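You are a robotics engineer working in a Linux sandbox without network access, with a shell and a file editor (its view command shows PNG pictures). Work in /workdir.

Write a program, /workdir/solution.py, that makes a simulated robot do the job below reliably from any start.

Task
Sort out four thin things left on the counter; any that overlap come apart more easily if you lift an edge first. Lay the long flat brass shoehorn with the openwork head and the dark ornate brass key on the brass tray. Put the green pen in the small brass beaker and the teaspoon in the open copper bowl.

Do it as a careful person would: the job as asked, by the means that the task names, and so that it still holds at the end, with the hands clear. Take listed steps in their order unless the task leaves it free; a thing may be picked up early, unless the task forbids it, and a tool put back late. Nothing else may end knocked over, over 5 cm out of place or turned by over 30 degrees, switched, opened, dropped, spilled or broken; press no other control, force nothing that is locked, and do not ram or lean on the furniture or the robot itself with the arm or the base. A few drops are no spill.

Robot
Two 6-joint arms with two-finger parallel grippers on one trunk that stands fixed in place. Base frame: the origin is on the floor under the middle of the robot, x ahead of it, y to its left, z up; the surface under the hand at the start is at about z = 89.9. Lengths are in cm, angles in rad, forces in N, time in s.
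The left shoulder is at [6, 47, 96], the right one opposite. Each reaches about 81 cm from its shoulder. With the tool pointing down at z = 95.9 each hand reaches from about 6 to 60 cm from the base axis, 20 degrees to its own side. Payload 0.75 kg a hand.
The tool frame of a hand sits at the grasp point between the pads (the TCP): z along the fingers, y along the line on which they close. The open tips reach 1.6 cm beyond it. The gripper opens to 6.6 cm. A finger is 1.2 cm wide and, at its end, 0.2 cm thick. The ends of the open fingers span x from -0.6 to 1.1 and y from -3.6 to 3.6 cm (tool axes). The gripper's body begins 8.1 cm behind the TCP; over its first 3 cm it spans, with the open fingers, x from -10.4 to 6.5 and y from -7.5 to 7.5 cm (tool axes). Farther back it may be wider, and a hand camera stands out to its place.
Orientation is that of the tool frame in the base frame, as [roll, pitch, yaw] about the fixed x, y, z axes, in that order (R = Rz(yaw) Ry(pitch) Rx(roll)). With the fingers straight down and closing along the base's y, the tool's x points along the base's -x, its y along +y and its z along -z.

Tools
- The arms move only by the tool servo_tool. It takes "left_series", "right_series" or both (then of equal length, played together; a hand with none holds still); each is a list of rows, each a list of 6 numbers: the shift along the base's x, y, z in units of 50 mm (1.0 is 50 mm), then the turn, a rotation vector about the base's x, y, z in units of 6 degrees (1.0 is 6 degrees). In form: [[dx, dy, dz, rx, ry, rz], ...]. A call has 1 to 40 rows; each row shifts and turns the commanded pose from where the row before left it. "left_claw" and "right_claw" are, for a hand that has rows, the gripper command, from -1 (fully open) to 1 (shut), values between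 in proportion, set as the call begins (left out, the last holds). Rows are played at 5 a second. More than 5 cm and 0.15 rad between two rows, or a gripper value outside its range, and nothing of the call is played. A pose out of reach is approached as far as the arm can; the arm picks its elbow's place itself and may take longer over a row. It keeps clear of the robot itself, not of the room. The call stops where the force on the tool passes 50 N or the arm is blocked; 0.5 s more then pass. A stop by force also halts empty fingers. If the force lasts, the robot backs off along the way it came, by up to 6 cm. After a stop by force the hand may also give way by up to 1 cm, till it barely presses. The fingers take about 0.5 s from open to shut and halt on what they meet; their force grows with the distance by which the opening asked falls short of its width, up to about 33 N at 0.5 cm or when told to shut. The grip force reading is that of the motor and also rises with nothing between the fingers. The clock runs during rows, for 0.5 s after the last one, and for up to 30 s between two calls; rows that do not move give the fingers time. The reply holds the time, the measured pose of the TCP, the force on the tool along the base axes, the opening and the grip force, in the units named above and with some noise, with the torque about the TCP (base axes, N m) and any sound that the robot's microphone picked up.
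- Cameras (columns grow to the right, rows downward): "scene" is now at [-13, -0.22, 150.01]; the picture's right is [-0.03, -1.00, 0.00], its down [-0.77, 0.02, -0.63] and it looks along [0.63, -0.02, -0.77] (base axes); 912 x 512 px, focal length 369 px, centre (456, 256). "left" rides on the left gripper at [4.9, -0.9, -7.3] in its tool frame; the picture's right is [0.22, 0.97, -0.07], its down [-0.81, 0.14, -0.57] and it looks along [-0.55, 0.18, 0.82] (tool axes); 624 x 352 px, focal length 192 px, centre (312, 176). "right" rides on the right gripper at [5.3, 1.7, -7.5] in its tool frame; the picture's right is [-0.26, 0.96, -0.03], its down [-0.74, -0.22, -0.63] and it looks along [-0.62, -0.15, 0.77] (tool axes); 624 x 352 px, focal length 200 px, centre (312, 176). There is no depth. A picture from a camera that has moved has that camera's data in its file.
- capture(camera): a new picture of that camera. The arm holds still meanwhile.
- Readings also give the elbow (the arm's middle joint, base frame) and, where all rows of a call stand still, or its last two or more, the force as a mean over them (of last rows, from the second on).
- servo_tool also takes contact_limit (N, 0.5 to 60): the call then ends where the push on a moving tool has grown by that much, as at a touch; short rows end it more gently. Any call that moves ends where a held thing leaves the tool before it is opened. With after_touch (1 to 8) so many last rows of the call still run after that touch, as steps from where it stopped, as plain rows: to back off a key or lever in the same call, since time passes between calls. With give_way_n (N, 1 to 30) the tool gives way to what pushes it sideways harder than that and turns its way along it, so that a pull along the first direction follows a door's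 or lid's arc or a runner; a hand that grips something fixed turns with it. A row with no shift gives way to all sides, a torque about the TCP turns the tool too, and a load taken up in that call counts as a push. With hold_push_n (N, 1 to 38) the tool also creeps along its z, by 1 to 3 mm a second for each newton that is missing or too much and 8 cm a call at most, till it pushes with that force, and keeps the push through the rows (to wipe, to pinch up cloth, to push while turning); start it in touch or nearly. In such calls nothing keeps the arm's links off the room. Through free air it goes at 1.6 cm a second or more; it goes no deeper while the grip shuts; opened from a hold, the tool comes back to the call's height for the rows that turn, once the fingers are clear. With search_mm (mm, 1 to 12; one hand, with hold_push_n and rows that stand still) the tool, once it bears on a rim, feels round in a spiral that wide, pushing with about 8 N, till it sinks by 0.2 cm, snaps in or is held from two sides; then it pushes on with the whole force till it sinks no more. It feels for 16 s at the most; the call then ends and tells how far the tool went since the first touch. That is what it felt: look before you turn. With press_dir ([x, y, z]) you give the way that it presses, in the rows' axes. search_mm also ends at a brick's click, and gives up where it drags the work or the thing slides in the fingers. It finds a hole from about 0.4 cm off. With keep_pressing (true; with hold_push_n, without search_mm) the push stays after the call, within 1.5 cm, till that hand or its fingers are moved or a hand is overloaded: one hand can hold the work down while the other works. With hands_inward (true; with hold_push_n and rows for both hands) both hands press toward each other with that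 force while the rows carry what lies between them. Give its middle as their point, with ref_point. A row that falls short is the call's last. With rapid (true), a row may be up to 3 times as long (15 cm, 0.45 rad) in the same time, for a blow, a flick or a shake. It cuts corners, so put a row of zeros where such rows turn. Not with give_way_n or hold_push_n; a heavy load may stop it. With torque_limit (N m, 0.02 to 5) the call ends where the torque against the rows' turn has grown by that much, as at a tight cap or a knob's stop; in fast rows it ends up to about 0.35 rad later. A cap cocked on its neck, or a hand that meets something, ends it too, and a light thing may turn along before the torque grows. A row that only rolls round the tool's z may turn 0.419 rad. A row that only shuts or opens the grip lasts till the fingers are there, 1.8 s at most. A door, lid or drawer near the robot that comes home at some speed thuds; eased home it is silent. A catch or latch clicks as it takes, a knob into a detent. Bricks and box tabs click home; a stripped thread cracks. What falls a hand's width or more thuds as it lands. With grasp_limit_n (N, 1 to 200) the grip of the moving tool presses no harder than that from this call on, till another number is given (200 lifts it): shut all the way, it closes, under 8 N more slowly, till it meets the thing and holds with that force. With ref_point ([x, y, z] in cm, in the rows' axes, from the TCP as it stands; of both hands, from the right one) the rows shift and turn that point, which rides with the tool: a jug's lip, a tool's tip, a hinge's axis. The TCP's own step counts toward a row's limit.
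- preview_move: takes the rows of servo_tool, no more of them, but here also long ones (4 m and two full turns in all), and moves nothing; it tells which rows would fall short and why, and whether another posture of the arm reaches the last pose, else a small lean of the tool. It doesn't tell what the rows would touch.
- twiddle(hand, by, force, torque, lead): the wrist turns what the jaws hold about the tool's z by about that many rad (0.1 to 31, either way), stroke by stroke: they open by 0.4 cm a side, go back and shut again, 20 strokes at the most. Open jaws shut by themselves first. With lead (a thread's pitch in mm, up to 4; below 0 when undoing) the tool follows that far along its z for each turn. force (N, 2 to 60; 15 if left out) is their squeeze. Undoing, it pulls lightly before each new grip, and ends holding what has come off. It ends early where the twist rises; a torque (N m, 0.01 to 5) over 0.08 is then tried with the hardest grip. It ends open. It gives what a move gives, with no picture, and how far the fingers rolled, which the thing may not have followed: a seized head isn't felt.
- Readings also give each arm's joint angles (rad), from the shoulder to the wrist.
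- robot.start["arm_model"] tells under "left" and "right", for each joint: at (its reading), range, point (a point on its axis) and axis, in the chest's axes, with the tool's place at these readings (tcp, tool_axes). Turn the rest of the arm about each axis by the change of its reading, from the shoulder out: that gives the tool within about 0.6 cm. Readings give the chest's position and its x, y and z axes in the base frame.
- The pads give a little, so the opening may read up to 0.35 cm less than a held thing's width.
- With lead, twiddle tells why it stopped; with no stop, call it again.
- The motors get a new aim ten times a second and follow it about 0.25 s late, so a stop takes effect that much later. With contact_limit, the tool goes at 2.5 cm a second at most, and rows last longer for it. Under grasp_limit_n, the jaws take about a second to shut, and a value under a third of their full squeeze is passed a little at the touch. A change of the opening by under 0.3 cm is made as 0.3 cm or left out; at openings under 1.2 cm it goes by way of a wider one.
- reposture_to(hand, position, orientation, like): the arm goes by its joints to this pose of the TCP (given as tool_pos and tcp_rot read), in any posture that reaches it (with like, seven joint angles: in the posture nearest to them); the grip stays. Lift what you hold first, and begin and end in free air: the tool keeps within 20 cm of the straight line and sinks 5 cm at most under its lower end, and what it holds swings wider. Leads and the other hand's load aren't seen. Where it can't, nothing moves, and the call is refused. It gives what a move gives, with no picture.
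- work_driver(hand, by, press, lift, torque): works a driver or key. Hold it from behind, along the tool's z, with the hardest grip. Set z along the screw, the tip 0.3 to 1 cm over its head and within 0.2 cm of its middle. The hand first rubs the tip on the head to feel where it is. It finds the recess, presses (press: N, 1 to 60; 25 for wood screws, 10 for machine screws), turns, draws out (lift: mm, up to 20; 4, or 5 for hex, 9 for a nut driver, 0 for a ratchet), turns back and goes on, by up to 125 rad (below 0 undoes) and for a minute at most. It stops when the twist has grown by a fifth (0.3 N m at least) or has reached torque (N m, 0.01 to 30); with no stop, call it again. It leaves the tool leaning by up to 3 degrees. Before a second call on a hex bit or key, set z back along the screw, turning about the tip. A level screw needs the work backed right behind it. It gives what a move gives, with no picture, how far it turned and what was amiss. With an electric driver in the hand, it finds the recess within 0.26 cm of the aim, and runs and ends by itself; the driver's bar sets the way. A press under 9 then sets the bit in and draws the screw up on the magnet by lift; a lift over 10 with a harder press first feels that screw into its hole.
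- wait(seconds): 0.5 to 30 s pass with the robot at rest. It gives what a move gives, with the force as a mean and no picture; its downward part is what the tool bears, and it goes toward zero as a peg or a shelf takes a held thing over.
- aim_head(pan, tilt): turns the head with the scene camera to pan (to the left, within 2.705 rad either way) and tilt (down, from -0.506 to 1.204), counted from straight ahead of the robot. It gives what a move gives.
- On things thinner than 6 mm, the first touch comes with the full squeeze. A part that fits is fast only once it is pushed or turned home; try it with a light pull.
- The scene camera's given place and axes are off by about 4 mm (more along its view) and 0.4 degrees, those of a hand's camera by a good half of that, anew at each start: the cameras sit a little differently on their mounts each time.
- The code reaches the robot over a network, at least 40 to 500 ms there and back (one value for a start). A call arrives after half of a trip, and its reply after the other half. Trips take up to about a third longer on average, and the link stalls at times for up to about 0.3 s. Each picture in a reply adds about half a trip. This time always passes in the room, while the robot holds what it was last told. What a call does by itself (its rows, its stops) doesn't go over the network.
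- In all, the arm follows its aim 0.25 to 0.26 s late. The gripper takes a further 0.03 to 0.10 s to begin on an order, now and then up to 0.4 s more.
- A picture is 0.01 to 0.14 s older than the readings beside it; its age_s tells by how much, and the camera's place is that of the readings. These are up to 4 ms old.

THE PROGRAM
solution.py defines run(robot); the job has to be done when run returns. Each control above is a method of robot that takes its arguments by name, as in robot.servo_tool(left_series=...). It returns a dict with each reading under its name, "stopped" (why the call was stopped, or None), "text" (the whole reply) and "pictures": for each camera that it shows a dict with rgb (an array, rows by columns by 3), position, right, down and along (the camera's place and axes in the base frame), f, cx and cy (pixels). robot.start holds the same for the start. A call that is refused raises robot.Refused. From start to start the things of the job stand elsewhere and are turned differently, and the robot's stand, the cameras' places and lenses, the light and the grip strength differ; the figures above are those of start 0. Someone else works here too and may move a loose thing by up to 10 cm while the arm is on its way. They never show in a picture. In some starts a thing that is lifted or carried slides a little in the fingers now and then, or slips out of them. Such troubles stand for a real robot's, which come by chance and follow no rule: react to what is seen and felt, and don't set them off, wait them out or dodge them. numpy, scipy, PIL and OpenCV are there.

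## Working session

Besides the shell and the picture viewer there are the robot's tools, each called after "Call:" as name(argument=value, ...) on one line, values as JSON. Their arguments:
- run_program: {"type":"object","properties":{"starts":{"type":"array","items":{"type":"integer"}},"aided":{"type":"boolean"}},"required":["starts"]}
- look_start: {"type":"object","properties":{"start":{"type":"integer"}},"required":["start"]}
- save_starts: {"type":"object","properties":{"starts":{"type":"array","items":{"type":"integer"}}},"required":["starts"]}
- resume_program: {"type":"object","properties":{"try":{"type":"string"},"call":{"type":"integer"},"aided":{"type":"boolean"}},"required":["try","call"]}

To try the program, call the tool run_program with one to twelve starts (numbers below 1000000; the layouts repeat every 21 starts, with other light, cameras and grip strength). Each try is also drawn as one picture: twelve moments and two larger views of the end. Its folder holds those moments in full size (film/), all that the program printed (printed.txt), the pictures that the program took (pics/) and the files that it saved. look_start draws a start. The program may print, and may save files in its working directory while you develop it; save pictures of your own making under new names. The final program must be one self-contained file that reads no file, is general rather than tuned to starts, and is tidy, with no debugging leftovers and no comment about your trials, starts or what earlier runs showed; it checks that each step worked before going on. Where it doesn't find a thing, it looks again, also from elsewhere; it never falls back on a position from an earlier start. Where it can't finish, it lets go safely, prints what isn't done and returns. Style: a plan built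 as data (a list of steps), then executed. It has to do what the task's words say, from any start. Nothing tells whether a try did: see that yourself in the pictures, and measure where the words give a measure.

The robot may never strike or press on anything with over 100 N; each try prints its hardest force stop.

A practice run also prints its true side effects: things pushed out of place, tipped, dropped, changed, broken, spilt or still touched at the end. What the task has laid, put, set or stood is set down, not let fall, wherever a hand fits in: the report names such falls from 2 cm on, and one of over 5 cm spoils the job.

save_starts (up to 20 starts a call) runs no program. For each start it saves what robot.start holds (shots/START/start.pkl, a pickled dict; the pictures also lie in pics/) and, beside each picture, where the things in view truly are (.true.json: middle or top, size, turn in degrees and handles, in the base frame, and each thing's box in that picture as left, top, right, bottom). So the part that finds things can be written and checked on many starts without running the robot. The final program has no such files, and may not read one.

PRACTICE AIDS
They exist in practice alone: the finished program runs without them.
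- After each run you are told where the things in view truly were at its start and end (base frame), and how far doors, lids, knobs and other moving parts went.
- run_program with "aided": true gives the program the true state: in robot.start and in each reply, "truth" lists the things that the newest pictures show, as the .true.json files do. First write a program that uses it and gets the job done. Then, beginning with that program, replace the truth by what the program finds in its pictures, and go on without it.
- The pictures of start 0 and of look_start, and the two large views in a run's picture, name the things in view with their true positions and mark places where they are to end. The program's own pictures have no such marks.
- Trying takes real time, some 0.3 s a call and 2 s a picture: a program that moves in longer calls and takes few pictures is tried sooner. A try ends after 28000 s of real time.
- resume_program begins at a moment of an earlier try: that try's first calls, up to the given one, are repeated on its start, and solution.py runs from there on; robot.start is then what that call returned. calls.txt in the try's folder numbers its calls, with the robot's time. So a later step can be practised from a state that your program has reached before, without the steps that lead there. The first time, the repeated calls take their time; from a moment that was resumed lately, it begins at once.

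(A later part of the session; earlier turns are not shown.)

Call:
run_program(starts=[25,46,50,42,44,45,47,49,53,54], aided=true)

```text
start 25: the program ran to its end; ended at 377 s after 195 calls; force stops 0; side effects: none; picture: runs/015_start25/film.png
truly, at the start (base frame, cm): brass big key middle [42.9, -20.0, 90.5], turned -89.0 degrees; tarnished brass tray middle [61.6, -21.5, 91.0], turned -89.0 degrees; teaspoon middle [49.3, -6.3, 91.0], turned -89.0 degrees; copper weighing bowl middle [59.2, 4.2, 92.7], turned 7.0 degrees; brass shoehorn middle [43.1, -7.7, 90.5], turned -9.0 degrees; pen middle [28.9, 0.7, 90.7], turned -83.0 degrees; brass beaker middle [54.0, 28.2, 94.0], turned 165.0 degrees
truly, at the end (base frame, cm): brass big key middle [58.3, -17.2, 90.8], turned -14.0 degrees; tarnished brass tray middle [61.6, -21.6, 91.0], turned -89.0 degrees; teaspoon middle [60.5, 5.8, 93.8], turned -140.0 degrees; copper weighing bowl middle [59.2, 4.2, 92.7], turned 7.0 degrees; brass shoehorn middle [62.0, -20.8, 91.3], turned -27.0 degrees; pen middle [55.2, 26.5, 97.4], turned 98.0 degrees; brass beaker middle [54.2, 28.3, 94.0], turned 166.0 degrees; coin middle [53.5, 66.8, 90.4], turned -89.0 degrees; gift card middle [35.2, 79.9, 90.3], turned -9.0 degrees; coin middle [57.5, 67.4, 90.4], turned -89.0 degrees; guarantee card middle [64.0, -39.0, 90.4], turned 1.0 degrees; card reader cancel key middle [55.8, 75.0, 92.7], slid to -0.0 (shut 0.0, open 0.2); mug middle [66.5, -60.4, 95.0], turned 111.0 degrees
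truly, parts that move: card reader cancel key slides from 0 (shut) to 2 (open) mm: -0 at the start, -0 to -0 on the way, -0 at the end; shop scale tare button slides from 0 (shut) to 2 (open) mm: -0 at the start, -0 to -0 on the way, -0 at the end; left stock cupboard door turns from 0 (shut) to 108 (open) degrees: 0 at the start, 0 to 0 on the way, 0 at the end; counter kettle bail turns from 0 (shut) to 70 (open) degrees: 0 at the start, 0 to 0 on the way, 0 at the end; right stock cupboard door turns from 0 (shut) to 108 (open) degrees: 0 at the start, 0 to 0 on the way, 0 at the end; left hot plate heat dial turns from 210 (shut) to 0 (open) degrees: 210 at the start, 210 to 210 on the way, 210 at the end; counter pressure cooker yoke turns from 0 (shut) to 70 (open) degrees: 0 at the start, 0 to 0 on the way, 0 at the end; counter clamp spindle slides from 0 (shut) to 16 (open) mm: -0 at the start, -0 to -0 on the way, -0 at the end
The key: it is not where it was seen
Done: shoehorn to the tray
Done: key to the tray
Done: pen to the beaker
Done: teaspoon to the bowl

start 46: the program ran to its end; ended at 880 s after 374 calls; force stops 0; side effects: brass big key was let fall 2 cm into its place; picture: runs/015_start46/film.png
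truly, at the start (base frame, cm): brass big key middle [42.9, -20.0, 90.5], turned -89.0 degrees; tarnished brass tray middle [61.6, -21.5, 91.0], turned -89.0 degrees; teaspoon middle [49.3, -6.3, 91.0], turned -89.0 degrees; copper weighing bowl middle [59.2, 4.2, 92.7], turned 7.0 degrees; brass shoehorn middle [43.1, -7.7, 90.5], turned -9.0 degrees; pen middle [28.9, 0.7, 90.7], turned -83.0 degrees; brass beaker middle [54.0, 28.2, 94.0], turned 165.0 degrees
truly, at the end (base frame, cm): brass big key middle [48.6, -18.5, 91.3], turned -51.0 degrees; tarnished brass tray middle [61.4, -21.5, 91.0], turned -88.0 degrees; teaspoon middle [60.7, 5.6, 93.9], turned -148.0 degrees; copper weighing bowl middle [59.1, 4.2, 92.7], turned 7.0 degrees; brass shoehorn middle [61.8, -21.1, 91.1], turned -28.0 degrees; pen middle [53.2, 26.6, 97.4], turned 68.0 degrees; brass beaker middle [54.2, 28.3, 94.0], turned 166.0 degrees; coin middle [53.5, 66.8, 90.4], turned -89.0 degrees; gift card middle [35.2, 79.9, 90.3], turned -9.0 degrees; coin middle [57.5, 67.4, 90.4], turned -89.0 degrees; guarantee card middle [64.0, -39.0, 90.4], turned 1.0 degrees; card reader cancel key middle [55.8, 75.0, 92.7], slid to -0.0 (shut 0.0, open 0.2); mug middle [66.5, -60.4, 95.0], turned 111.0 degrees
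truly, parts that move: card reader five key slides from 0 (shut) to 2 (open) mm: -0 at the start, -0 to -0 on the way, -0 at the end; card reader cancel key slides from 0 (shut) to 2 (open) mm: -0 at the start, -0 to -0 on the way, -0 at the end; shop scale tare button slides from 0 (shut) to 2 (open) mm: -0 at the start, -0 to -0 on the way, -0 at the end; left stock cupboard door turns from 0 (shut) to 108 (open) degrees: 0 at the start, 0 to 0 on the way, 0 at the end; counter kettle bail turns from 0 (shut) to 70 (open) degrees: -0 at the start, -0 to -0 on the way, -0 at the end; right stock cupboard door turns from 0 (shut) to 108 (open) degrees: 0 at the start, 0 to 0 on the way, 0 at the end; left hot plate heat dial turns from 210 (shut) to 0 (open) degrees: 210 at the start, 210 to 210 on the way, 210 at the end; counter pressure cooker yoke turns from 0 (shut) to 70 (open) degrees: 0 at the start, 0 to 0 on the way, 0 at the end
The key: stopped in row 11 (right hand): the held thing left the tool; the commanded pose is now the measured one
The key: it is not where it was seen
The key: it is not where it was seen
The key: the key is not to be seen
The key: the key is not to be seen
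The key: the key is not to be seen
The key: the key is not to be seen
The key: the key is not to be seen
The pen: the pen is not to be seen
The pen: the pen is not to be seen
The pen: the pen is not to be seen
The pen: the pen is not to be seen
The pen: the pen is not to be seen
The pen: the pen is not to be seen
The pen: the pen is not to be seen
Done: shoehorn to the tray
Not done: key to the tray
Not done: pen to the beaker
Done: teaspoon to the bowl

start 50: the program ran to its end; ended at 386 s after 218 calls; force stops 0; side effects: none; picture: runs/015_start50/film.png
truly, at the start (base frame, cm): brass big key middle [48.7, -27.6, 90.7], turned -83.0 degrees; tarnished brass tray middle [67.5, -27.5, 91.2], turned -83.0 degrees; teaspoon middle [53.9, -13.5, 91.1], turned -83.0 degrees; copper weighing bowl middle [60.2, -4.5, 92.9], turned -86.0 degrees; brass shoehorn middle [47.8, -15.3, 90.7], turned -3.0 degrees; pen middle [33.5, -6.0, 90.9], turned 84.0 degrees; brass beaker middle [66.3, 6.1, 94.2], turned 121.0 degrees; gift card middle [31.9, 71.1, 90.5], turned -3.0 degrees; coin middle [51.4, 59.7, 90.5], turned -83.0 degrees; card reader enter key middle [53.7, 64.9, 92.9], slid to -0.0 (shut 0.0, open 0.2); coin middle [55.3, 60.7, 90.5], turned -83.0 degrees
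truly, at the end (base frame, cm): brass big key middle [63.2, -23.9, 91.0], turned -7.0 degrees; tarnished brass tray middle [67.6, -27.5, 91.2], turned -83.0 degrees; teaspoon middle [61.5, -2.6, 94.1], turned -124.0 degrees; copper weighing bowl middle [60.2, -4.5, 92.9], turned -86.0 degrees; brass shoehorn middle [67.9, -27.1, 91.2], turned -24.0 degrees; pen middle [65.9, 7.4, 97.6], turned 135.0 degrees; brass beaker middle [67.1, 5.5, 94.2], turned 120.0 degrees; gift card middle [31.9, 71.1, 90.5], turned -3.0 degrees; coin middle [51.4, 59.7, 90.5], turned -83.0 degrees; card reader enter key middle [53.7, 64.9, 92.9], slid to -0.0 (shut 0.0, open 0.2); coin middle [55.3, 60.7, 90.5], turned -83.0 degrees; card reader middle [60.4, 68.4, 93.1], turned -75.0 degrees
truly, parts that move: card reader enter key slides from 0 (shut) to 2 (open) mm: -0 at the start, -0 to -0 on the way, -0 at the end; right stock cupboard door turns from 0 (shut) to 108 (open) degrees: 0 at the start, 0 to 0 on the way, 0 at the end; counter kettle bail turns from 0 (shut) to 70 (open) degrees: 0 at the start, 0 to 0 on the way, 0 at the end; left hot plate heat dial turns from 210 (shut) to 0 (open) degrees: 210 at the start, 210 to 210 on the way, 210 at the end; counter pressure cooker yoke turns from 0 (shut) to 70 (open) degrees: 0 at the start, 0 to 0 on the way, 0 at the end; counter clamp spindle slides from 0 (shut) to 16 (open) mm: -0 at the start, -0 to -0 on the way, -0 at the end; counter pressure cooker clamp screw turns from 0 (shut) to 1080 (open) degrees: -0 at the start, -0 to -0 on the way, -0 at the end
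The key: stopped in row 1 (right hand): the held thing left the tool; the commanded pose is now the measured one
The key: it is not where it was seen
Done: shoehorn to the tray
Done: key to the tray
Done: pen to the beaker
Done: teaspoon to the bowl

start 42: the program ran to its end; ended at 293 s after 185 calls; force stops 0; side effects: none; picture: runs/015_start42/film.png
truly, at the start (base frame, cm): brass big key middle [44.7, -24.6, 90.2], turned -96.0 degrees; tarnished brass tray middle [62.5, -28.7, 90.7], turned -101.0 degrees; teaspoon middle [52.8, -11.8, 90.6], turned -96.0 degrees; copper weighing bowl middle [63.3, -4.5, 92.4], turned -6.0 degrees; brass shoehorn middle [46.4, -12.4, 90.2], turned -16.0 degrees; pen middle [43.4, 4.5, 90.4], turned 163.0 degrees; brass beaker middle [57.8, 22.2, 93.7], turned -98.0 degrees
truly, at the end (base frame, cm): brass big key middle [60.0, -23.5, 90.5], turned -33.0 degrees; tarnished brass tray middle [62.2, -28.7, 90.7], turned -101.0 degrees; teaspoon middle [64.2, -3.7, 93.5], turned -148.0 degrees; copper weighing bowl middle [62.7, -4.9, 92.4], turned -6.0 degrees; brass shoehorn middle [62.6, -28.3, 90.7], turned -41.0 degrees; pen middle [57.5, 20.0, 97.0], turned -98.0 degrees; brass beaker middle [57.8, 22.1, 93.7], turned -98.0 degrees; guarantee card middle [63.4, -46.1, 90.0], turned -6.0 degrees; gift card middle [49.2, 75.4, 90.0], turned -16.0 degrees; mug middle [63.3, -67.6, 94.7], turned 104.0 degrees; coin middle [65.8, 60.2, 90.0], turned -96.0 degrees
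truly, parts that move: right stock cupboard door turns from 0 (shut) to 108 (open) degrees: 0 at the start, 0 to 0 on the way, 0 at the end; counter kettle bail turns from 0 (shut) to 70 (open) degrees: 0 at the start, 0 to 0 on the way, 0 at the end; left hot plate heat dial turns from 210 (shut) to 0 (open) degrees: 210 at the start, 210 to 210 on the way, 210 at the end; counter pressure cooker yoke turns from 0 (shut) to 70 (open) degrees: 0 at the start, 0 to 0 on the way, 0 at the end
Done: shoehorn to the tray
Done: key to the tray
Done: pen to the beaker
Done: teaspoon to the bowl

start 44: the program ran to its end; ended at 334 s after 185 calls; force stops 0; side effects: none; picture: runs/015_start44/film.png
truly, at the start (base frame, cm): brass big key middle [44.0, -12.4, 90.2], turned -85.0 degrees; tarnished brass tray middle [61.0, -12.7, 90.7], turned -97.0 degrees; teaspoon middle [49.6, 1.6, 90.7], turned -85.0 degrees; copper weighing bowl middle [56.5, 10.4, 92.5], turned -80.0 degrees; brass shoehorn middle [43.4, -0.1, 90.2], turned -5.0 degrees; pen middle [37.0, 25.6, 90.5], turned -71.0 degrees; brass beaker middle [58.0, 21.9, 93.7], turned 89.0 degrees
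truly, at the end (base frame, cm): brass big key middle [57.6, -7.9, 90.5], turned -22.0 degrees; tarnished brass tray middle [61.0, -12.7, 90.7], turned -97.0 degrees; teaspoon middle [57.7, 12.4, 93.6], turned -128.0 degrees; copper weighing bowl middle [56.5, 10.5, 92.5], turned -80.0 degrees; brass shoehorn middle [61.5, -12.2, 90.8], turned -37.0 degrees; pen middle [58.0, 19.7, 96.9], turned 89.0 degrees; brass beaker middle [57.9, 21.8, 93.7], turned 89.0 degrees; coin middle [49.3, 74.8, 90.1], turned 95.0 degrees; coin middle [53.2, 75.7, 90.1], turned -85.0 degrees; shop scale tare button middle [71.0, 51.1, 96.4], slid to -0.0 (shut 0.0, open 0.2); card reader enter key middle [51.8, 79.9, 92.4], slid to -0.0 (shut 0.0, open 0.2)
truly, parts that move: shop scale tare button slides from 0 (shut) to 2 (open) mm: -0 at the start, -0 to -0 on the way, -0 at the end; card reader enter key slides from 0 (shut) to 2 (open) mm: -0 at the start, -0 to -0 on the way, -0 at the end; counter kettle bail turns from 0 (shut) to 70 (open) degrees: -0 at the start, -0 to -0 on the way, -0 at the end; right stock cupboard door turns from 0 (shut) to 108 (open) degrees: 0 at the start, 0 to 0 on the way, 0 at the end; left hot plate heat dial turns from 210 (shut) to 0 (open) degrees: 210 at the start, 210 to 210 on the way, 210 at the end; left stock cupboard door turns from 0 (shut) to 108 (open) degrees: 0 at the start, 0 to 0 on the way, 0 at the end; counter pressure cooker yoke turns from 0 (shut) to 70 (open) degrees: 0 at the start, 0 to 0 on the way, 0 at the end; counter clamp spindle slides from 0 (shut) to 16 (open) mm: -0 at the start, -0 to -0 on the way, -0 at the end
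Done: shoehorn to the tray
Done: key to the tray
Done: pen to the beaker
Done: teaspoon to the bowl

start 45: the program ran to its end; ended at 440 s after 262 calls; force stops 0; side effects: teaspoon was let fall 3 cm into its place; picture: runs/015_start45/film.png
truly, at the start (base frame, cm): brass big key middle [41.5, -16.3, 90.5], turned -91.0 degrees; tarnished brass tray middle [59.7, -17.7, 91.0], turned -95.0 degrees; teaspoon middle [48.5, -3.0, 90.9], turned -91.0 degrees; copper weighing bowl middle [60.2, 2.9, 92.7], turned -29.0 degrees; brass shoehorn middle [42.2, -4.0, 90.5], turned -11.0 degrees; pen middle [33.6, 2.2, 90.7], turned -119.0 degrees; brass beaker middle [50.4, 19.3, 94.0], turned -9.0 degrees; guarantee card middle [61.8, -36.2, 90.3], turned -1.0 degrees
truly, at the end (base frame, cm): brass big key middle [56.0, -13.1, 90.8], turned -18.0 degrees; tarnished brass tray middle [59.7, -17.7, 91.0], turned -95.0 degrees; teaspoon middle [61.4, 5.5, 94.1], turned -118.0 degrees; copper weighing bowl middle [60.2, 2.9, 92.7], turned -29.0 degrees; brass shoehorn middle [60.2, -17.4, 91.0], turned -35.0 degrees; pen middle [53.2, 15.9, 97.3], turned 89.0 degrees; brass beaker middle [53.1, 18.0, 94.0], turned -1.0 degrees; guarantee card middle [61.8, -36.2, 90.3], turned -1.0 degrees; mug middle [63.4, -57.7, 95.0], turned 109.0 degrees; steel teapot lid middle [62.2, -72.7, 101.5], turned 29.0 degrees; coin middle [59.8, 70.3, 90.3], turned -91.0 degrees; gift card middle [38.0, 83.7, 90.3], turned -11.0 degrees
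truly, parts that move: right stock cupboard door turns from 0 (shut) to 108 (open) degrees: 0 at the start, 0 to 0 on the way, 0 at the end; top right unit drawer slides from 0 (shut) to 475 (open) mm: 0 at the start, 0 to 0 on the way, 0 at the end; counter kettle bail turns from 0 (shut) to 70 (open) degrees: -0 at the start, -0 to -0 on the way, -0 at the end; left hot plate heat dial turns from 210 (shut) to 0 (open) degrees: 210 at the start, 210 to 210 on the way, 210 at the end; shop scale tare button slides from 0 (shut) to 2 (open) mm: -0 at the start, -0 to -0 on the way, -0 at the end; counter pressure cooker yoke turns from 0 (shut) to 70 (open) degrees: 0 at the start, 0 to 0 on the way, 0 at the end; counter clamp spindle slides from 0 (shut) to 16 (open) mm: -0 at the start, -0 to -0 on the way, -0 at the end; counter pressure cooker clamp screw turns from 0 (shut) to 1080 (open) degrees: -0 at the start, -0 to -0 on the way, -0 at the end
The shoehorn: stopped in row 5 (right hand): the held thing left the tool; the commanded pose is now the measured one
The shoehorn: stopped in row 1 (right hand): the held thing left the tool; the commanded pose is now the measured one
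Done: shoehorn to the tray
Done: key to the tray
Done: pen to the beaker
Done: teaspoon to the bowl

start 47: the program ran to its end; ended at 322 s after 191 calls; force stops 0; side effects: none; picture: runs/015_start47/film.png
truly, at the start (base frame, cm): brass big key middle [46.0, -18.8, 91.2], turned -86.0 degrees; tarnished brass tray middle [64.8, -19.4, 91.7], turned -86.0 degrees; teaspoon middle [51.7, -4.9, 91.6], turned -86.0 degrees; copper weighing bowl middle [59.7, 1.1, 93.4], turned -80.0 degrees; brass shoehorn middle [45.6, -6.5, 91.2], turned -6.0 degrees; pen middle [40.7, 9.4, 91.4], turned 53.0 degrees; brass beaker middle [62.7, 13.2, 94.7], turned -13.0 degrees
truly, at the end (base frame, cm): brass big key middle [60.9, -15.5, 91.5], turned -10.0 degrees; tarnished brass tray middle [64.8, -19.5, 91.7], turned -86.0 degrees; teaspoon middle [62.2, 2.8, 94.8], turned -144.0 degrees; copper weighing bowl middle [59.7, 1.1, 93.4], turned -80.0 degrees; brass shoehorn middle [65.2, -19.0, 91.7], turned -26.0 degrees; pen middle [63.8, 11.3, 97.9], turned 122.0 degrees; brass beaker middle [62.8, 13.2, 94.7], turned -13.0 degrees; coin middle [52.2, 68.4, 91.0], turned 94.0 degrees; gift card middle [33.2, 80.5, 91.0], turned -6.0 degrees; coin middle [56.1, 69.2, 91.0], turned 94.0 degrees; card reader enter key middle [54.7, 73.4, 93.4], slid to -0.0 (shut 0.0, open 0.2); card reader cancel key middle [54.0, 76.6, 93.4], slid to -0.0 (shut 0.0, open 0.2); card reader five key middle [57.6, 75.7, 94.0], slid to -0.0 (shut 0.0, open 0.2)
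truly, parts that move: card reader enter key slides from 0 (shut) to 2 (open) mm: -0 at the start, -0 to -0 on the way, -0 at the end; card reader cancel key slides from 0 (shut) to 2 (open) mm: -0 at the start, -0 to -0 on the way, -0 at the end; card reader five key slides from 0 (shut) to 2 (open) mm: -0 at the start, -0 to -0 on the way, -0 at the end; right stock cupboard door turns from 0 (shut) to 108 (open) degrees: 0 at the start, 0 to 0 on the way, 0 at the end; counter kettle bail turns from 0 (shut) to 70 (open) degrees: 0 at the start, 0 to 0 on the way, 0 at the end; left hot plate heat dial turns from 210 (shut) to 0 (open) degrees: 210 at the start, 210 to 210 on the way, 210 at the end; counter pressure cooker yoke turns from 0 (shut) to 70 (open) degrees: 0 at the start, 0 to 0 on the way, 0 at the end; counter clamp spindle slides from 0 (shut) to 16 (open) mm: -0 at the start, -0 to -0 on the way, -0 at the end
Done: shoehorn to the tray
Done: key to the tray
Done: pen to the beaker
Done: teaspoon to the bowl

start 49: the program ran to its end; ended at 535 s after 260 calls; force stops 0; side effects: none; picture: runs/015_start49/film.png
truly, at the start (base frame, cm): brass big key middle [44.7, -10.7, 90.2], turned -86.0 degrees; tarnished brass tray middle [61.6, -11.7, 90.7], turned -96.0 degrees; teaspoon middle [50.4, 3.3, 90.7], turned -86.0 degrees; copper weighing bowl middle [63.7, 9.6, 92.5], turned 115.0 degrees; brass shoehorn middle [44.2, 1.6, 90.2], turned -6.0 degrees; pen middle [34.5, 17.0, 90.5], turned 16.0 degrees; brass beaker middle [61.2, 24.3, 93.7], turned -168.0 degrees
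truly, at the end (base frame, cm): brass big key middle [61.5, -18.4, 90.5], turned -104.0 degrees; tarnished brass tray middle [61.6, -11.7, 90.7], turned -96.0 degrees; teaspoon middle [63.5, 7.6, 93.6], turned 78.0 degrees; copper weighing bowl middle [63.7, 9.6, 92.5], turned 115.0 degrees; brass shoehorn middle [45.3, 0.0, 90.2], turned -13.0 degrees; pen middle [61.8, 22.3, 97.1], turned 111.0 degrees; brass beaker middle [61.2, 24.2, 93.7], turned -168.0 degrees; coin middle [50.6, 76.5, 90.1], turned -86.0 degrees
truly, parts that move: right stock cupboard door turns from 0 (shut) to 108 (open) degrees: 0 at the start, 0 to 0 on the way, 0 at the end; counter kettle bail turns from 0 (shut) to 70 (open) degrees: 0 at the start, 0 to 0 on the way, 0 at the end; left hot plate heat dial turns from 210 (shut) to 0 (open) degrees: 210 at the start, 210 to 210 on the way, 210 at the end; counter pressure cooker yoke turns from 0 (shut) to 70 (open) degrees: 0 at the start, 0 to 0 on the way, 0 at the end; counter clamp spindle slides from 0 (shut) to 16 (open) mm: -0 at the start, -0 to -0 on the way, -0 at the end; shop scale tare button slides from 0 (shut) to 2 (open) mm: -0 at the start, -0 to -0 on the way, -0 at the end; counter pressure cooker clamp screw turns from 0 (shut) to 1080 (open) degrees: -0 at the start, -0 to -0 on the way, -0 at the end
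The shoehorn: no hand can reach it and take it there
The shoehorn: no hand can reach it and take it there
The shoehorn: no hand can reach it and take it there
The shoehorn: no hand can reach it and take it there
The shoehorn: no hand can reach it and take it there
The shoehorn: no hand can reach it and take it there
The shoehorn: no hand can reach it and take it there
The shoehorn: no hand can reach it and take it there
The key: stopped in row 4 (right hand): the held thing left the tool; the commanded pose is now the measured one
The key: it is not between the fingers
The key: it is not between the fingers
Not done: shoehorn to the tray
Done: key to the tray
Done: pen to the beaker
Done: teaspoon to the bowl

start 53: the program ran to its end; ended at 309 s after 176 calls; force stops 0; side effects: none; picture: runs/015_start53/film.png
truly, at the start (base frame, cm): brass big key middle [46.2, -16.9, 91.0], turned -84.0 degrees; tarnished brass tray middle [64.3, -17.6, 91.5], turned -87.0 degrees; teaspoon middle [51.4, -2.8, 91.5], turned -84.0 degrees; copper weighing bowl middle [58.6, 5.3, 93.2], turned -88.0 degrees; brass shoehorn middle [45.3, -4.7, 91.0], turned -4.0 degrees; pen middle [41.5, 14.6, 91.2], turned 41.0 degrees; brass beaker middle [62.5, 15.2, 94.5], turned 168.0 degrees; coin middle [49.1, 70.4, 90.9], turned -84.0 degrees; coin middle [53.0, 71.4, 90.9], turned -84.0 degrees; card reader enter key middle [51.5, 75.6, 93.2], slid to -0.0 (shut 0.0, open 0.2); gift card middle [29.7, 81.8, 90.8], turned -4.0 degrees; card reader cancel key middle [50.6, 78.7, 93.2], slid to -0.0 (shut 0.0, open 0.2)
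truly, at the end (base frame, cm): brass big key middle [60.0, -13.6, 91.3], turned -7.0 degrees; tarnished brass tray middle [64.3, -17.6, 91.5], turned -87.0 degrees; teaspoon middle [59.7, 6.4, 94.4], turned -137.0 degrees; copper weighing bowl middle [58.3, 4.9, 93.2], turned -89.0 degrees; brass shoehorn middle [64.2, -17.6, 91.6], turned -27.0 degrees; pen middle [63.7, 13.5, 97.8], turned 123.0 degrees; brass beaker middle [62.5, 15.2, 94.5], turned 168.0 degrees; coin middle [49.1, 70.4, 90.9], turned -84.0 degrees; coin middle [53.0, 71.4, 90.9], turned -84.0 degrees; gift card middle [29.7, 81.8, 90.8], turned -4.0 degrees; card reader cancel key middle [50.6, 78.7, 93.2], slid to -0.0 (shut 0.0, open 0.2); shop scale tare button middle [71.5, 47.3, 97.2], slid to -0.0 (shut 0.0, open 0.2)
truly, parts that move: card reader enter key slides from 0 (shut) to 2 (open) mm: -0 at the start, -0 to -0 on the way, -0 at the end; card reader cancel key slides from 0 (shut) to 2 (open) mm: -0 at the start, -0 to -0 on the way, -0 at the end; card reader five key slides from 0 (shut) to 2 (open) mm: -0 at the start, -0 to -0 on the way, -0 at the end; shop scale tare button slides from 0 (shut) to 2 (open) mm: -0 at the start, -0 to -0 on the way, -0 at the end; right stock cupboard door turns from 0 (shut) to 108 (open) degrees: 0 at the start, 0 to 0 on the way, 0 at the end; counter kettle bail turns from 0 (shut) to 70 (open) degrees: 0 at the start, 0 to 0 on the way, 0 at the end; left hot plate heat dial turns from 210 (shut) to 0 (open) degrees: 210 at the start, 210 to 210 on the way, 210 at the end; left stock cupboard door turns from 0 (shut) to 108 (open) degrees: 0 at the start, 0 to 0 on the way, 0 at the end
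Done: shoehorn to the tray
Done: key to the tray
Done: pen to the beaker
Done: teaspoon to the bowl

start 54: the program ran to its end; ended at 351 s after 207 calls; force stops 0; side effects: none; picture: runs/015_start54/film.png
truly, at the start (base frame, cm): brass big key middle [41.0, -18.3, 90.3], turned -90.0 degrees; tarnished brass tray middle [59.5, -21.1, 90.8], turned -90.0 degrees; teaspoon middle [47.7, -4.8, 90.8], turned -90.0 degrees; copper weighing bowl middle [60.0, 4.5, 92.6], turned -167.0 degrees; brass shoehorn middle [41.4, -6.0, 90.3], turned -10.0 degrees; pen middle [40.8, 8.5, 90.6], turned -15.0 degrees; brass beaker middle [54.1, 20.7, 93.8], turned -72.0 degrees
truly, at the end (base frame, cm): brass big key middle [55.9, -16.3, 90.6], turned -22.0 degrees; tarnished brass tray middle [59.2, -21.0, 90.8], turned -91.0 degrees; teaspoon middle [59.4, 6.1, 93.7], turned -107.0 degrees; copper weighing bowl middle [59.2, 3.9, 92.6], turned -163.0 degrees; brass shoehorn middle [59.6, -20.9, 90.9], turned -31.0 degrees; pen middle [52.9, 18.8, 97.2], turned 46.0 degrees; brass beaker middle [54.0, 20.7, 93.8], turned -72.0 degrees; coin middle [53.2, 68.3, 90.2], turned -90.0 degrees; guarantee card middle [61.8, -37.7, 90.2], turned 0.0 degrees; mug middle [63.9, -59.2, 94.8], turned 110.0 degrees; coin middle [57.2, 68.8, 90.2], turned -90.0 degrees; gift card middle [35.2, 81.7, 90.1], turned -10.0 degrees; card reader enter key middle [56.2, 73.1, 92.5], slid to -0.0 (shut 0.0, open 0.2); steel teapot lid middle [63.0, -74.2, 101.3], turned 30.0 degrees; card reader cancel key middle [55.7, 76.4, 92.5], slid to -0.0 (shut 0.0, open 0.2)
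truly, parts that move: card reader enter key slides from 0 (shut) to 2 (open) mm: -0 at the start, -0 to -0 on the way, -0 at the end; card reader cancel key slides from 0 (shut) to 2 (open) mm: -0 at the start, -0 to -0 on the way, -0 at the end; right stock cupboard door turns from 0 (shut) to 108 (open) degrees: 0 at the start, 0 to 0 on the way, 0 at the end; counter kettle bail turns from 0 (shut) to 70 (open) degrees: 0 at the start, 0 to 0 on the way, 0 at the end; left hot plate heat dial turns from 210 (shut) to 0 (open) degrees: 210 at the start, 210 to 210 on the way, 210 at the end; shop scale tare button slides from 0 (shut) to 2 (open) mm: -0 at the start, -0 to -0 on the way, -0 at the end; counter pressure cooker yoke turns from 0 (shut) to 70 (open) degrees: 0 at the start, 0 to 0 on the way, 0 at the end; counter clamp spindle slides from 0 (shut) to 16 (open) mm: -0 at the start, -0 to -0 on the way, -0 at the end
The pen: it is not where it was seen
Done: shoehorn to the tray
Done: key to the tray
Done: pen to the beaker
Done: teaspoon to the bowl
```

```bash
cd /workdir && python3 rep.py 15.46 | cut -c1-330 | head -24;  python3 rep.py 15.49 | cut -c1-260 | sed -n '1,3p;11,30p'; python3 rep.py 15.45 15.50 15.25 15.42 15.44 15.47 15.53 15.54 | grep -E '^==|^   pen|!!'
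```

```text
== 15.46
 #9 t29  co.45 be.69 bo.61 tr.50 pe.63T.04 ke.45T.09 sh.23T.15 te.69T.18 co.11 be.49 bo.31 tr.19 sh.25T.03  lev -0.20 [ 0.3  -0.61] BAD shoehorn [17.96 19.08]
 #27 t58  co.44 be.69 bo.61 tr.50 pe.63T.03A.63 ke.42T.09A.43 sh.49T.15A.22 te.69T.17A.69  lev 0.19 [-0.14 -0.67]
   shoehorn r>tray c1.0 g1.7 l-14 c0 s+1| 0.50 0.44 0.37 0.36 0.34 0.40 0.38 0.33 e[ 0.3 -0.1 -0. ] w0.73 off[0.1 0.3] m0.46/0.2 m0.42/0.4 down dz0.1 sag-0.6 w0.73 err[-0.3 -0.4 -0.2] 
 #82 t135  co.45 be.69 bo.61 tr.52 pe.63T.04A.63 ke.45T.16A.45 sh.48T.53A.48 te.69T.13A.69  lev 0.19 [-0.07 -0.42]
   key r>tray c1.4 g-0.5 l-0 c0 s-1| 0.46 0.65 0.46 0.41 0.33 e[-0.  -0.1 -0. ] w0.99 off[-0.   0.7] !!!bring t173 the held thing left the tool; th 
 #113 t184  co.44 be.69 bo.61 tr.49 pe.63T.05A.63 ke.27T.20A.27 sh.44T.54A.44 te.56T.15A.56  lev 0.19 [-0.16  0.03] BAD key [3.3  5.55]
   key r>tray c8.5 g-0.5 l7 c0 s-1| 0.27 0.16 !!!take t198 it is not where it was seen 
 #121 t210  co.44 be.69 bo.61 tr.49 pe.63T.04A.63 ke.27T.17A.27 sh.45T.54A.45 te.56T.08A.56  lev 0.19 [-0.14  0.05] BAD key [3.31 5.55]
   key r>tray c8.4 g-0.5 l7 c0 s-1| 0.26 0.16 !!!take t223 it is not where it was seen   
 #140 t271  co.44 be.70 bo.61 tr.50 pe.63T.04A.63 ke.22T.18A.17 sh.46T.54A.46 te.69T.14A.69 co.12 be.48 bo.28 tr.22 ke.26T.00A.11 co.21 be.04 bo.12 tr.45 ke.15T.11A.10  lev 0.19 [-0.21 -0.1 ]
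 #153 t311  co.44 be.69 bo.61 tr.50 pe.63T.05A.63 ke.21T.20A.20 sh.46T.54A.46 te.69T.13A.69 co.11 be.46 bo.29 tr.23 ke.26T.00A.12 co.20 be.04 bo.13 tr.42 ke.15T.10A.13  lev 0.19 [-0.18 -0.12]
 #166 t351  co.44 be.70 bo.61 tr.49 pe.63T.05A.63 ke.22T.20A.18 sh.46T.54A.46 te.69T.18A.69 co.11 be.48 bo.28 tr.20 ke.28T.00A.11 co.22 be.03 bo.13 tr.43 ke.15T.11A.11  lev 0.19 [-0.19 -0.09]
 #179 t391  co.45 be.69 bo.61 tr.50 pe.63T.04A.63 ke.23T.20A.19 sh.47T.55A.47 te.69T.17A.69 co.12 be.48 bo.27 tr.24 ke.27T.00A.09 co.23 be.04 bo.13 tr.44 ke.14T.11A.11  lev 0.19 [-0.23 -0.1 ]
 #192 t431  co.44 be.69 bo.61 tr.48 pe.63T.05A.63 ke.20T.20A.20 sh.48T.54A.49 te.69T.17A.69 co.11 be.47 bo.27 tr.22 ke.26T.00A.12 co.25 be.04 bo.13 tr.42 ke.14T.09A.14  lev 0.19 [-0.19 -0.08]
 #193 t431  co.45 be.69 bo.61 tr.48 pe.63T.05A.63 ke.22T.20A.20 sh.46T.54A.46 te.69T.18A.69  lev 0.19 [-0.2  -0.09]
   pen l>beaker c2.6 g-2.6 l-14 c-7 s-1| 0.63 0.72 0.71 0.70 0.70 e[-0.1  0.1  0. ] w1.09 off[0.7 2.1] pen[ 1.   1.1 -1.6] H0.43 H0.33 pen[ 2.   0.4 -0.5] m0.68/0.1 m0.66/0.2 down dz0.3 sag-0.7 w1.07 err[ 1.6  0.4 -0.5]   
 #252 t546  co.49 be.63 bo.61 tr.48 peV.06 pe.19T.05A.13 ke.24T.23A.19 sh.45T.54A.45 te.69T.17A.69 co.17 be.38 bo.27 tr.23 peV.06 pe.13T.00A.13 ke.23T.00A.10 co.21 be.04 bo.13 tr.43 peV.00 pe.13T.08A.09 ke.16T.12A.16  lev 0.19 [0.54 1.23]
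 #265 t589  co.50 be.64 bo.61 tr.50 peV.06 pe.18T.04A.13 ke.20T.20A.16 sh.45T.54A.45 te.69T.18A.69 co.15 be.45 bo.24 tr.25 peV.04 pe.13T.00A.13 ke.19T.00A.10 co.18 be.03 bo.13 tr.42 peV.00 pe.12T.08A.09 ke.16T.11A.13  lev 0.19 [0.56 1.16]
 #278 t632  co.49 be.63 bo.61 tr.48 peV.05 pe.19T.06A.13 ke.21T.20A.20 sh.46T.56A.46 te.69T.18A.69 co.17 be.38 bo.28 tr.24 peV.06 pe.14T.00A.12 ke.24T.00A.11 co.23 be.04 bo.13 tr.42 peV.00 pe.12T.07A.08 ke.17T.10A.13  lev 0.19 [0.55 1.25]
 #291 t674  co.49 be.64 bo.61 tr.47 peV.06 pe.18T.06A.13 ke.24T.19A.17 sh.44T.54A.44 te.69T.13A.69 co.17 be.43 bo.27 tr.24 peV.05 pe.13T.00A.12 ke.24T.00A.12 co.13 be.03 bo.14 tr.41 peV.00 pe.12T.08A.10 ke.16T.09A.15  lev 0.19 [0.54 1.22]
 #304 t718  co.49 be.64 bo.61 tr.47 peV.06 pe.20T.05A.13 ke.21T.21A.17 sh.46T.54A.46 te.68T.13A.68 co.16 be.34 bo.27 tr.24 peV.07 pe.13T.00A.12 ke.24T.00A.10 co.20 be.03 bo.14 tr.42 peV.00 pe.12T.08A.09 ke.15T.08A.15  lev 0.19 [0.56 1.23]
 #317 t761  co.49 be.63 bo.61 tr.50 peV.05 pe.19T.05A.13 ke.17T.18A.17 sh.46T.53A.46 te.69T.17A.69 co.17 be.41 bo.27 tr.24 peV.04 pe.14T.00A.10 ke.22T.00A.10 co.22 be.03 bo.14 tr.44 peV.00 pe.12T.09A.09 ke.16T.09A.13  lev 0.19 [0.55 1.18]
 #330 t804  co.49 be.63 bo.61 tr.50 peV.06 pe.19T.05A.13 ke.20T.20A.18 sh.46T.54A.46 te.69T.13A.69 co.18 be.41 bo.26 tr.24 peV.05 pe.13T.00A.12 ke.22T.00A.11 co.16 be.05 bo.16 tr.40 peV.00 pe.12T.08A.09 ke.18T.10A.15  lev 0.19 [0.55 1.23]
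== 15.49
 #10 t31  co.47 be.57 bo.52 tr.33 pe.60T.07 ke.50T.11 sh.19T.17 te.49T.20 co.10 be.58 bo.45 tr.19 sh.30T.09  lev 0.00 [ 0.72 -0.09] BAD shoehorn [25.26 23.38]
 #29 t64  co.47 be.57 bo.52 tr.30 pe.60T.06A.60 ke.52T.08A.52 sh.20T.18A.27 te.52T.17A.52  lev 0.04 [ 0.72 -0.1 ] BAD shoehorn [28.33 25.7 ]
 #61 t192  co.48 be.55 bo.52 tr.31 pe.60T.06A.60 ke.52T.13A.52 sh.21T.19A.25 te.52T.22A.52  lev 0.04 [ 0.71 -0.09] BAD shoehorn [32.46 26.74]
   key r>tray c2.3 g-0.5 l-7 c0 s-1| 0.50 0.66 0.45 0.37 0.34 e[0.5 0.1 0.5] !!!take t227 the held thing left the tool; the 
 #86 t238  co.48 be.54 bo.52 tr.30 pe.60T.06A.60 ke.54T.11A.54 sh.36T.17A.25 te.54T.17A.54  lev 0.04 [-0.16  0.73]
   key r>tray c2.2 g-0.5 l-0 c0 s-1| 0.52 0.66 0.45 0.39 0.40 e[ 0.  -0.   0.6] !!!check_hold t267 it is not between the fingers !!!take t267 it is not between the fingers 
 #110 t279  co.48 be.57 bo.52 tr.31 pe.60T.07A.60 ke.52T.11A.52 sh.22T.18A.27 te.58T.16A.58  lev 0.04 [0.19 0.75] BAD shoehorn [31.31 28.73]
   key r>tray c2.7 g-0.5 l-0 c0 s+1| 0.50 0.56 0.37 0.34 0.28 e[ 0.1 -0.   0.6] !!!check_hold t312 it is not between the fingers !!!take t312 it is not between the fingers 
 #134 t327  co.47 be.56 bo.53 tr.33 pe.60T.07A.60 ke.51T.12A.52 sh.20T.19A.26 te.55T.25A.55  lev 0.04 [-0.08  0.78] BAD shoehorn [31.85 28.9 ]
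   key r>tray c4.1 g-0.5 l-7 c0 s-1| 0.48 0.66 0.47 0.43 0.34 e[0.  0.1 0.1] w0.88 off[-0.5  1. ] m0.32/0.1 m0.32/0.2 down dz0.1 sag-0.5 w0.88 err[ 0.3  0.4 -0.3] 
 #172 t382  co.47 be.55 bo.52 tr.33 pe.60T.06A.60 ke.59T.59A.59 sh.37T.20A.26 te.54T.20A.54  lev 0.04 [0.36 0.89] BAD shoehorn [27.25 29.83]
   pen l>beaker c1.7 g-2.6 l7 c0 s+1| 0.29 0.56 0.52 0.50 0.49 e[ 0.  -0.1  0. ] w1.08 off[-0.7  0. ] pen[-0.  -0.4 -0.9] H0.48 H0.48 pen[ 0.2 -0.  -0.3] m0.59/0.1 m0.51/0.1 down dz-0.1 sag0.6 w1.08 err[-0.1 -0.1 -0.3] 
 #219 t461  co.48 be.49 bo.53 tr.33 peV.27 pe.09T.06A.08 ke.56T.56A.56 sh.32T.17A.26 te.53T.22A.53  lev 0.04 [ 0.11 -0.21] BAD shoehorn [31.11 28.32]
   teaspoon l>bowl c5.9 g-2.2 l14 c-7 s+1| 0.57 0.47 0.46 0.42 0.42 e[-0.   0.   0.1] w0.64 off[-0.8  0.8] m0.42/0.3 m0.21/0.7 down dz-0.2 sag0.7 w0.64 err[ 0.1  0.7 -0.6] 
 #260 t535  co.48 be.49 bo.49 tr.30 peV.24 teV.43 pe.08T.06A.10 ke.58T.58A.58 sh.21T.18A.25 te.30T.20A.22  lev 0.04 [0.1  0.55]
== 15.45
   shoehorn r>tray c1.6 g1.7 l-14 c0 s+1| 0.73 0.63 0.60 0.57 0.56 e[-0.2  0.   0. ] w0.72 off[-0.6 -0.6] !!!bring t84 the held thing left the tool; the 
   shoehorn r>tray c1.1 g1.7 l-14 c0 s+1| 0.73 0.64 0.60 0.60 0.58 e[-0.   0.1  0. ] !!!take t131 the held thing left the tool; the 
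   pen l>beaker c1.5 g-2.6 l7 c0 s+1| 0.59 0.44 0.48 0.46 0.47 e[-0.2 -0.1  0.6] w1.07 off[-1.2 -0.7] pen[-3.3  0.4 -1.6] H0.53 H0.39 pen[-2.   0.4  0.2] m0.72/3.0 pen[ 0.7 -0.9  0.1] H0.34 H0.34 H0.47 pen[ 1.2 -1.1  0.7] m0.72/0.0 m0.69/0.1 down dz-0.2 sag-0.2 w1.02 err[ 0.6 -1.   0.7] beaker moved [ 2.7 -1.3]
== 15.50
   key r>tray c2.2 g-0.5 l-0 c0 s-1| 0.53 0.67 0.45 0.40 0.36 e[ 0.1  0.  -0. ] w1.01 off[-0.3  0.2] !!!bring t145 the held thing left the tool; the 
   key r>tray c2.3 g-0.5 l-0 c0 s-1| 0.54 0.63 0.08 !!!take t169 it is not where it was seen 
   pen l>beaker c3.6 g2.6 l-14 c-7 s+1| 0.58 0.67 0.61 0.67 0.62 e[-0.3 -0.1  0.1] w0.83 off[-0.6 -0.3] pen[ 0.9  0.1 -0.5] H0.16 H0.13 pen[-0.4  0.7 -2.7] m0.58/0.3 m0.42/0.7 down dz2.1 sag-2.7 w0.82 err[-0.4  1.  -0.4] beaker moved [ 0.8 -0.6]
== 15.25
   key r>tray c1.7 g-0.5 l-0 c0 s-1| 0.50 0.68 0.02 !!!take t130 it is not where it was seen 
   pen l>beaker c2.7 g-2.6 l-14 c-7 s-1| 0.58 0.71 0.70 0.65 0.50 e[ 0.1 -0.  -0. ] w1.10 off[0.4 2.1] pen[ 0.4  1.8 -1.8] H0.27 H0.28 pen[ 1.9  0.3 -0.3] m0.71/0.1 m0.71/0.2 down dz0.1 sag-0.8 w1.10 err[ 1.5  0.5 -0.4] 
== 15.42
   pen l>beaker c2.8 g2.6 l-14 c0 s+1| 0.34 0.69 0.47 0.49 0.41 e[-0.2  0.1  0. ] w0.83 off[-0.   0.8] pen[0.6 0.7 0.3] H0.23 H0.23 pen[ 0.5  0.2 -0.2] m0.63/0.1 m0.50/0.2 down dz0.0 sag-0.6 w0.83 err[ 0.8  0.4 -0.3] 
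== 15.44
   pen l>beaker c1.7 g-2.6 l7 c0 s+1| 0.55 0.48 0.54 0.55 0.52 e[-0.2 -0.1  0. ] w1.07 off[ 0.  -0.1] pen[-0.2 -1.  -0.7] H0.47 H0.41 pen[ 0.5 -0.3  0.5] m0.70/0.1 m0.68/0.2 down dz0.1 sag-0.1 w1.07 err[ 0.2 -0.3  0.6] 
== 15.47
   pen l>beaker c1.8 g-2.6 l7 c0 s+1| 0.51 0.69 0.61 0.61 0.57 e[ 0.  -0.   0.2] w1.08 off[-1.3 -1.1] pen[-0.3 -1.5 -0.9] H0.51 H0.38 pen[0.3 0.  0.3] m0.60/0.6 m0.61/0.3 down dz-0.3 sag-0.2 w1.05 err[-0.  -0.2  0.4] 
== 15.53
   pen l>beaker c1.9 g-2.6 l7 c0 s+1| 0.44 0.67 0.67 0.67 0.61 e[ 0.  -0.   0.1] w1.12 off[-0.1  0.5] pen[-0.6  0.  -0.8] H0.48 H0.43 pen[ 0.1 -0.   0.3] m0.72/0.2 m0.68/0.5 down dz0.0 sag0.4 w1.08 err[-0.1 -0.1  0.2] 
== 15.54
   pen l>beaker c1.7 g-2.6 l7 c0 s+1| 0.41 0.54 -0.07 !!!take t169 it is not where it was seen 
   pen l>beaker c1.7 g-2.6 l-14 c0 s-1| 0.42 0.68 0.54 0.55 0.57 e[ 0.4 -0.2  0.1] w1.02 off[0.6 0.6] pen[0.4 0.  1.6] H0.33 H0.44 pen[-0.2 -0.2  0.5] m0.66/0.4 m0.42/0.6 down dz-0.1 sag-0.3 w1.02 err[ 0.2 -0.3  0.6]  
```

```bash
cd /workdir && python3 sv.py 15.46 4 27 113 117 119 252 15.49 4 29 109
```

```text
(no output)
```

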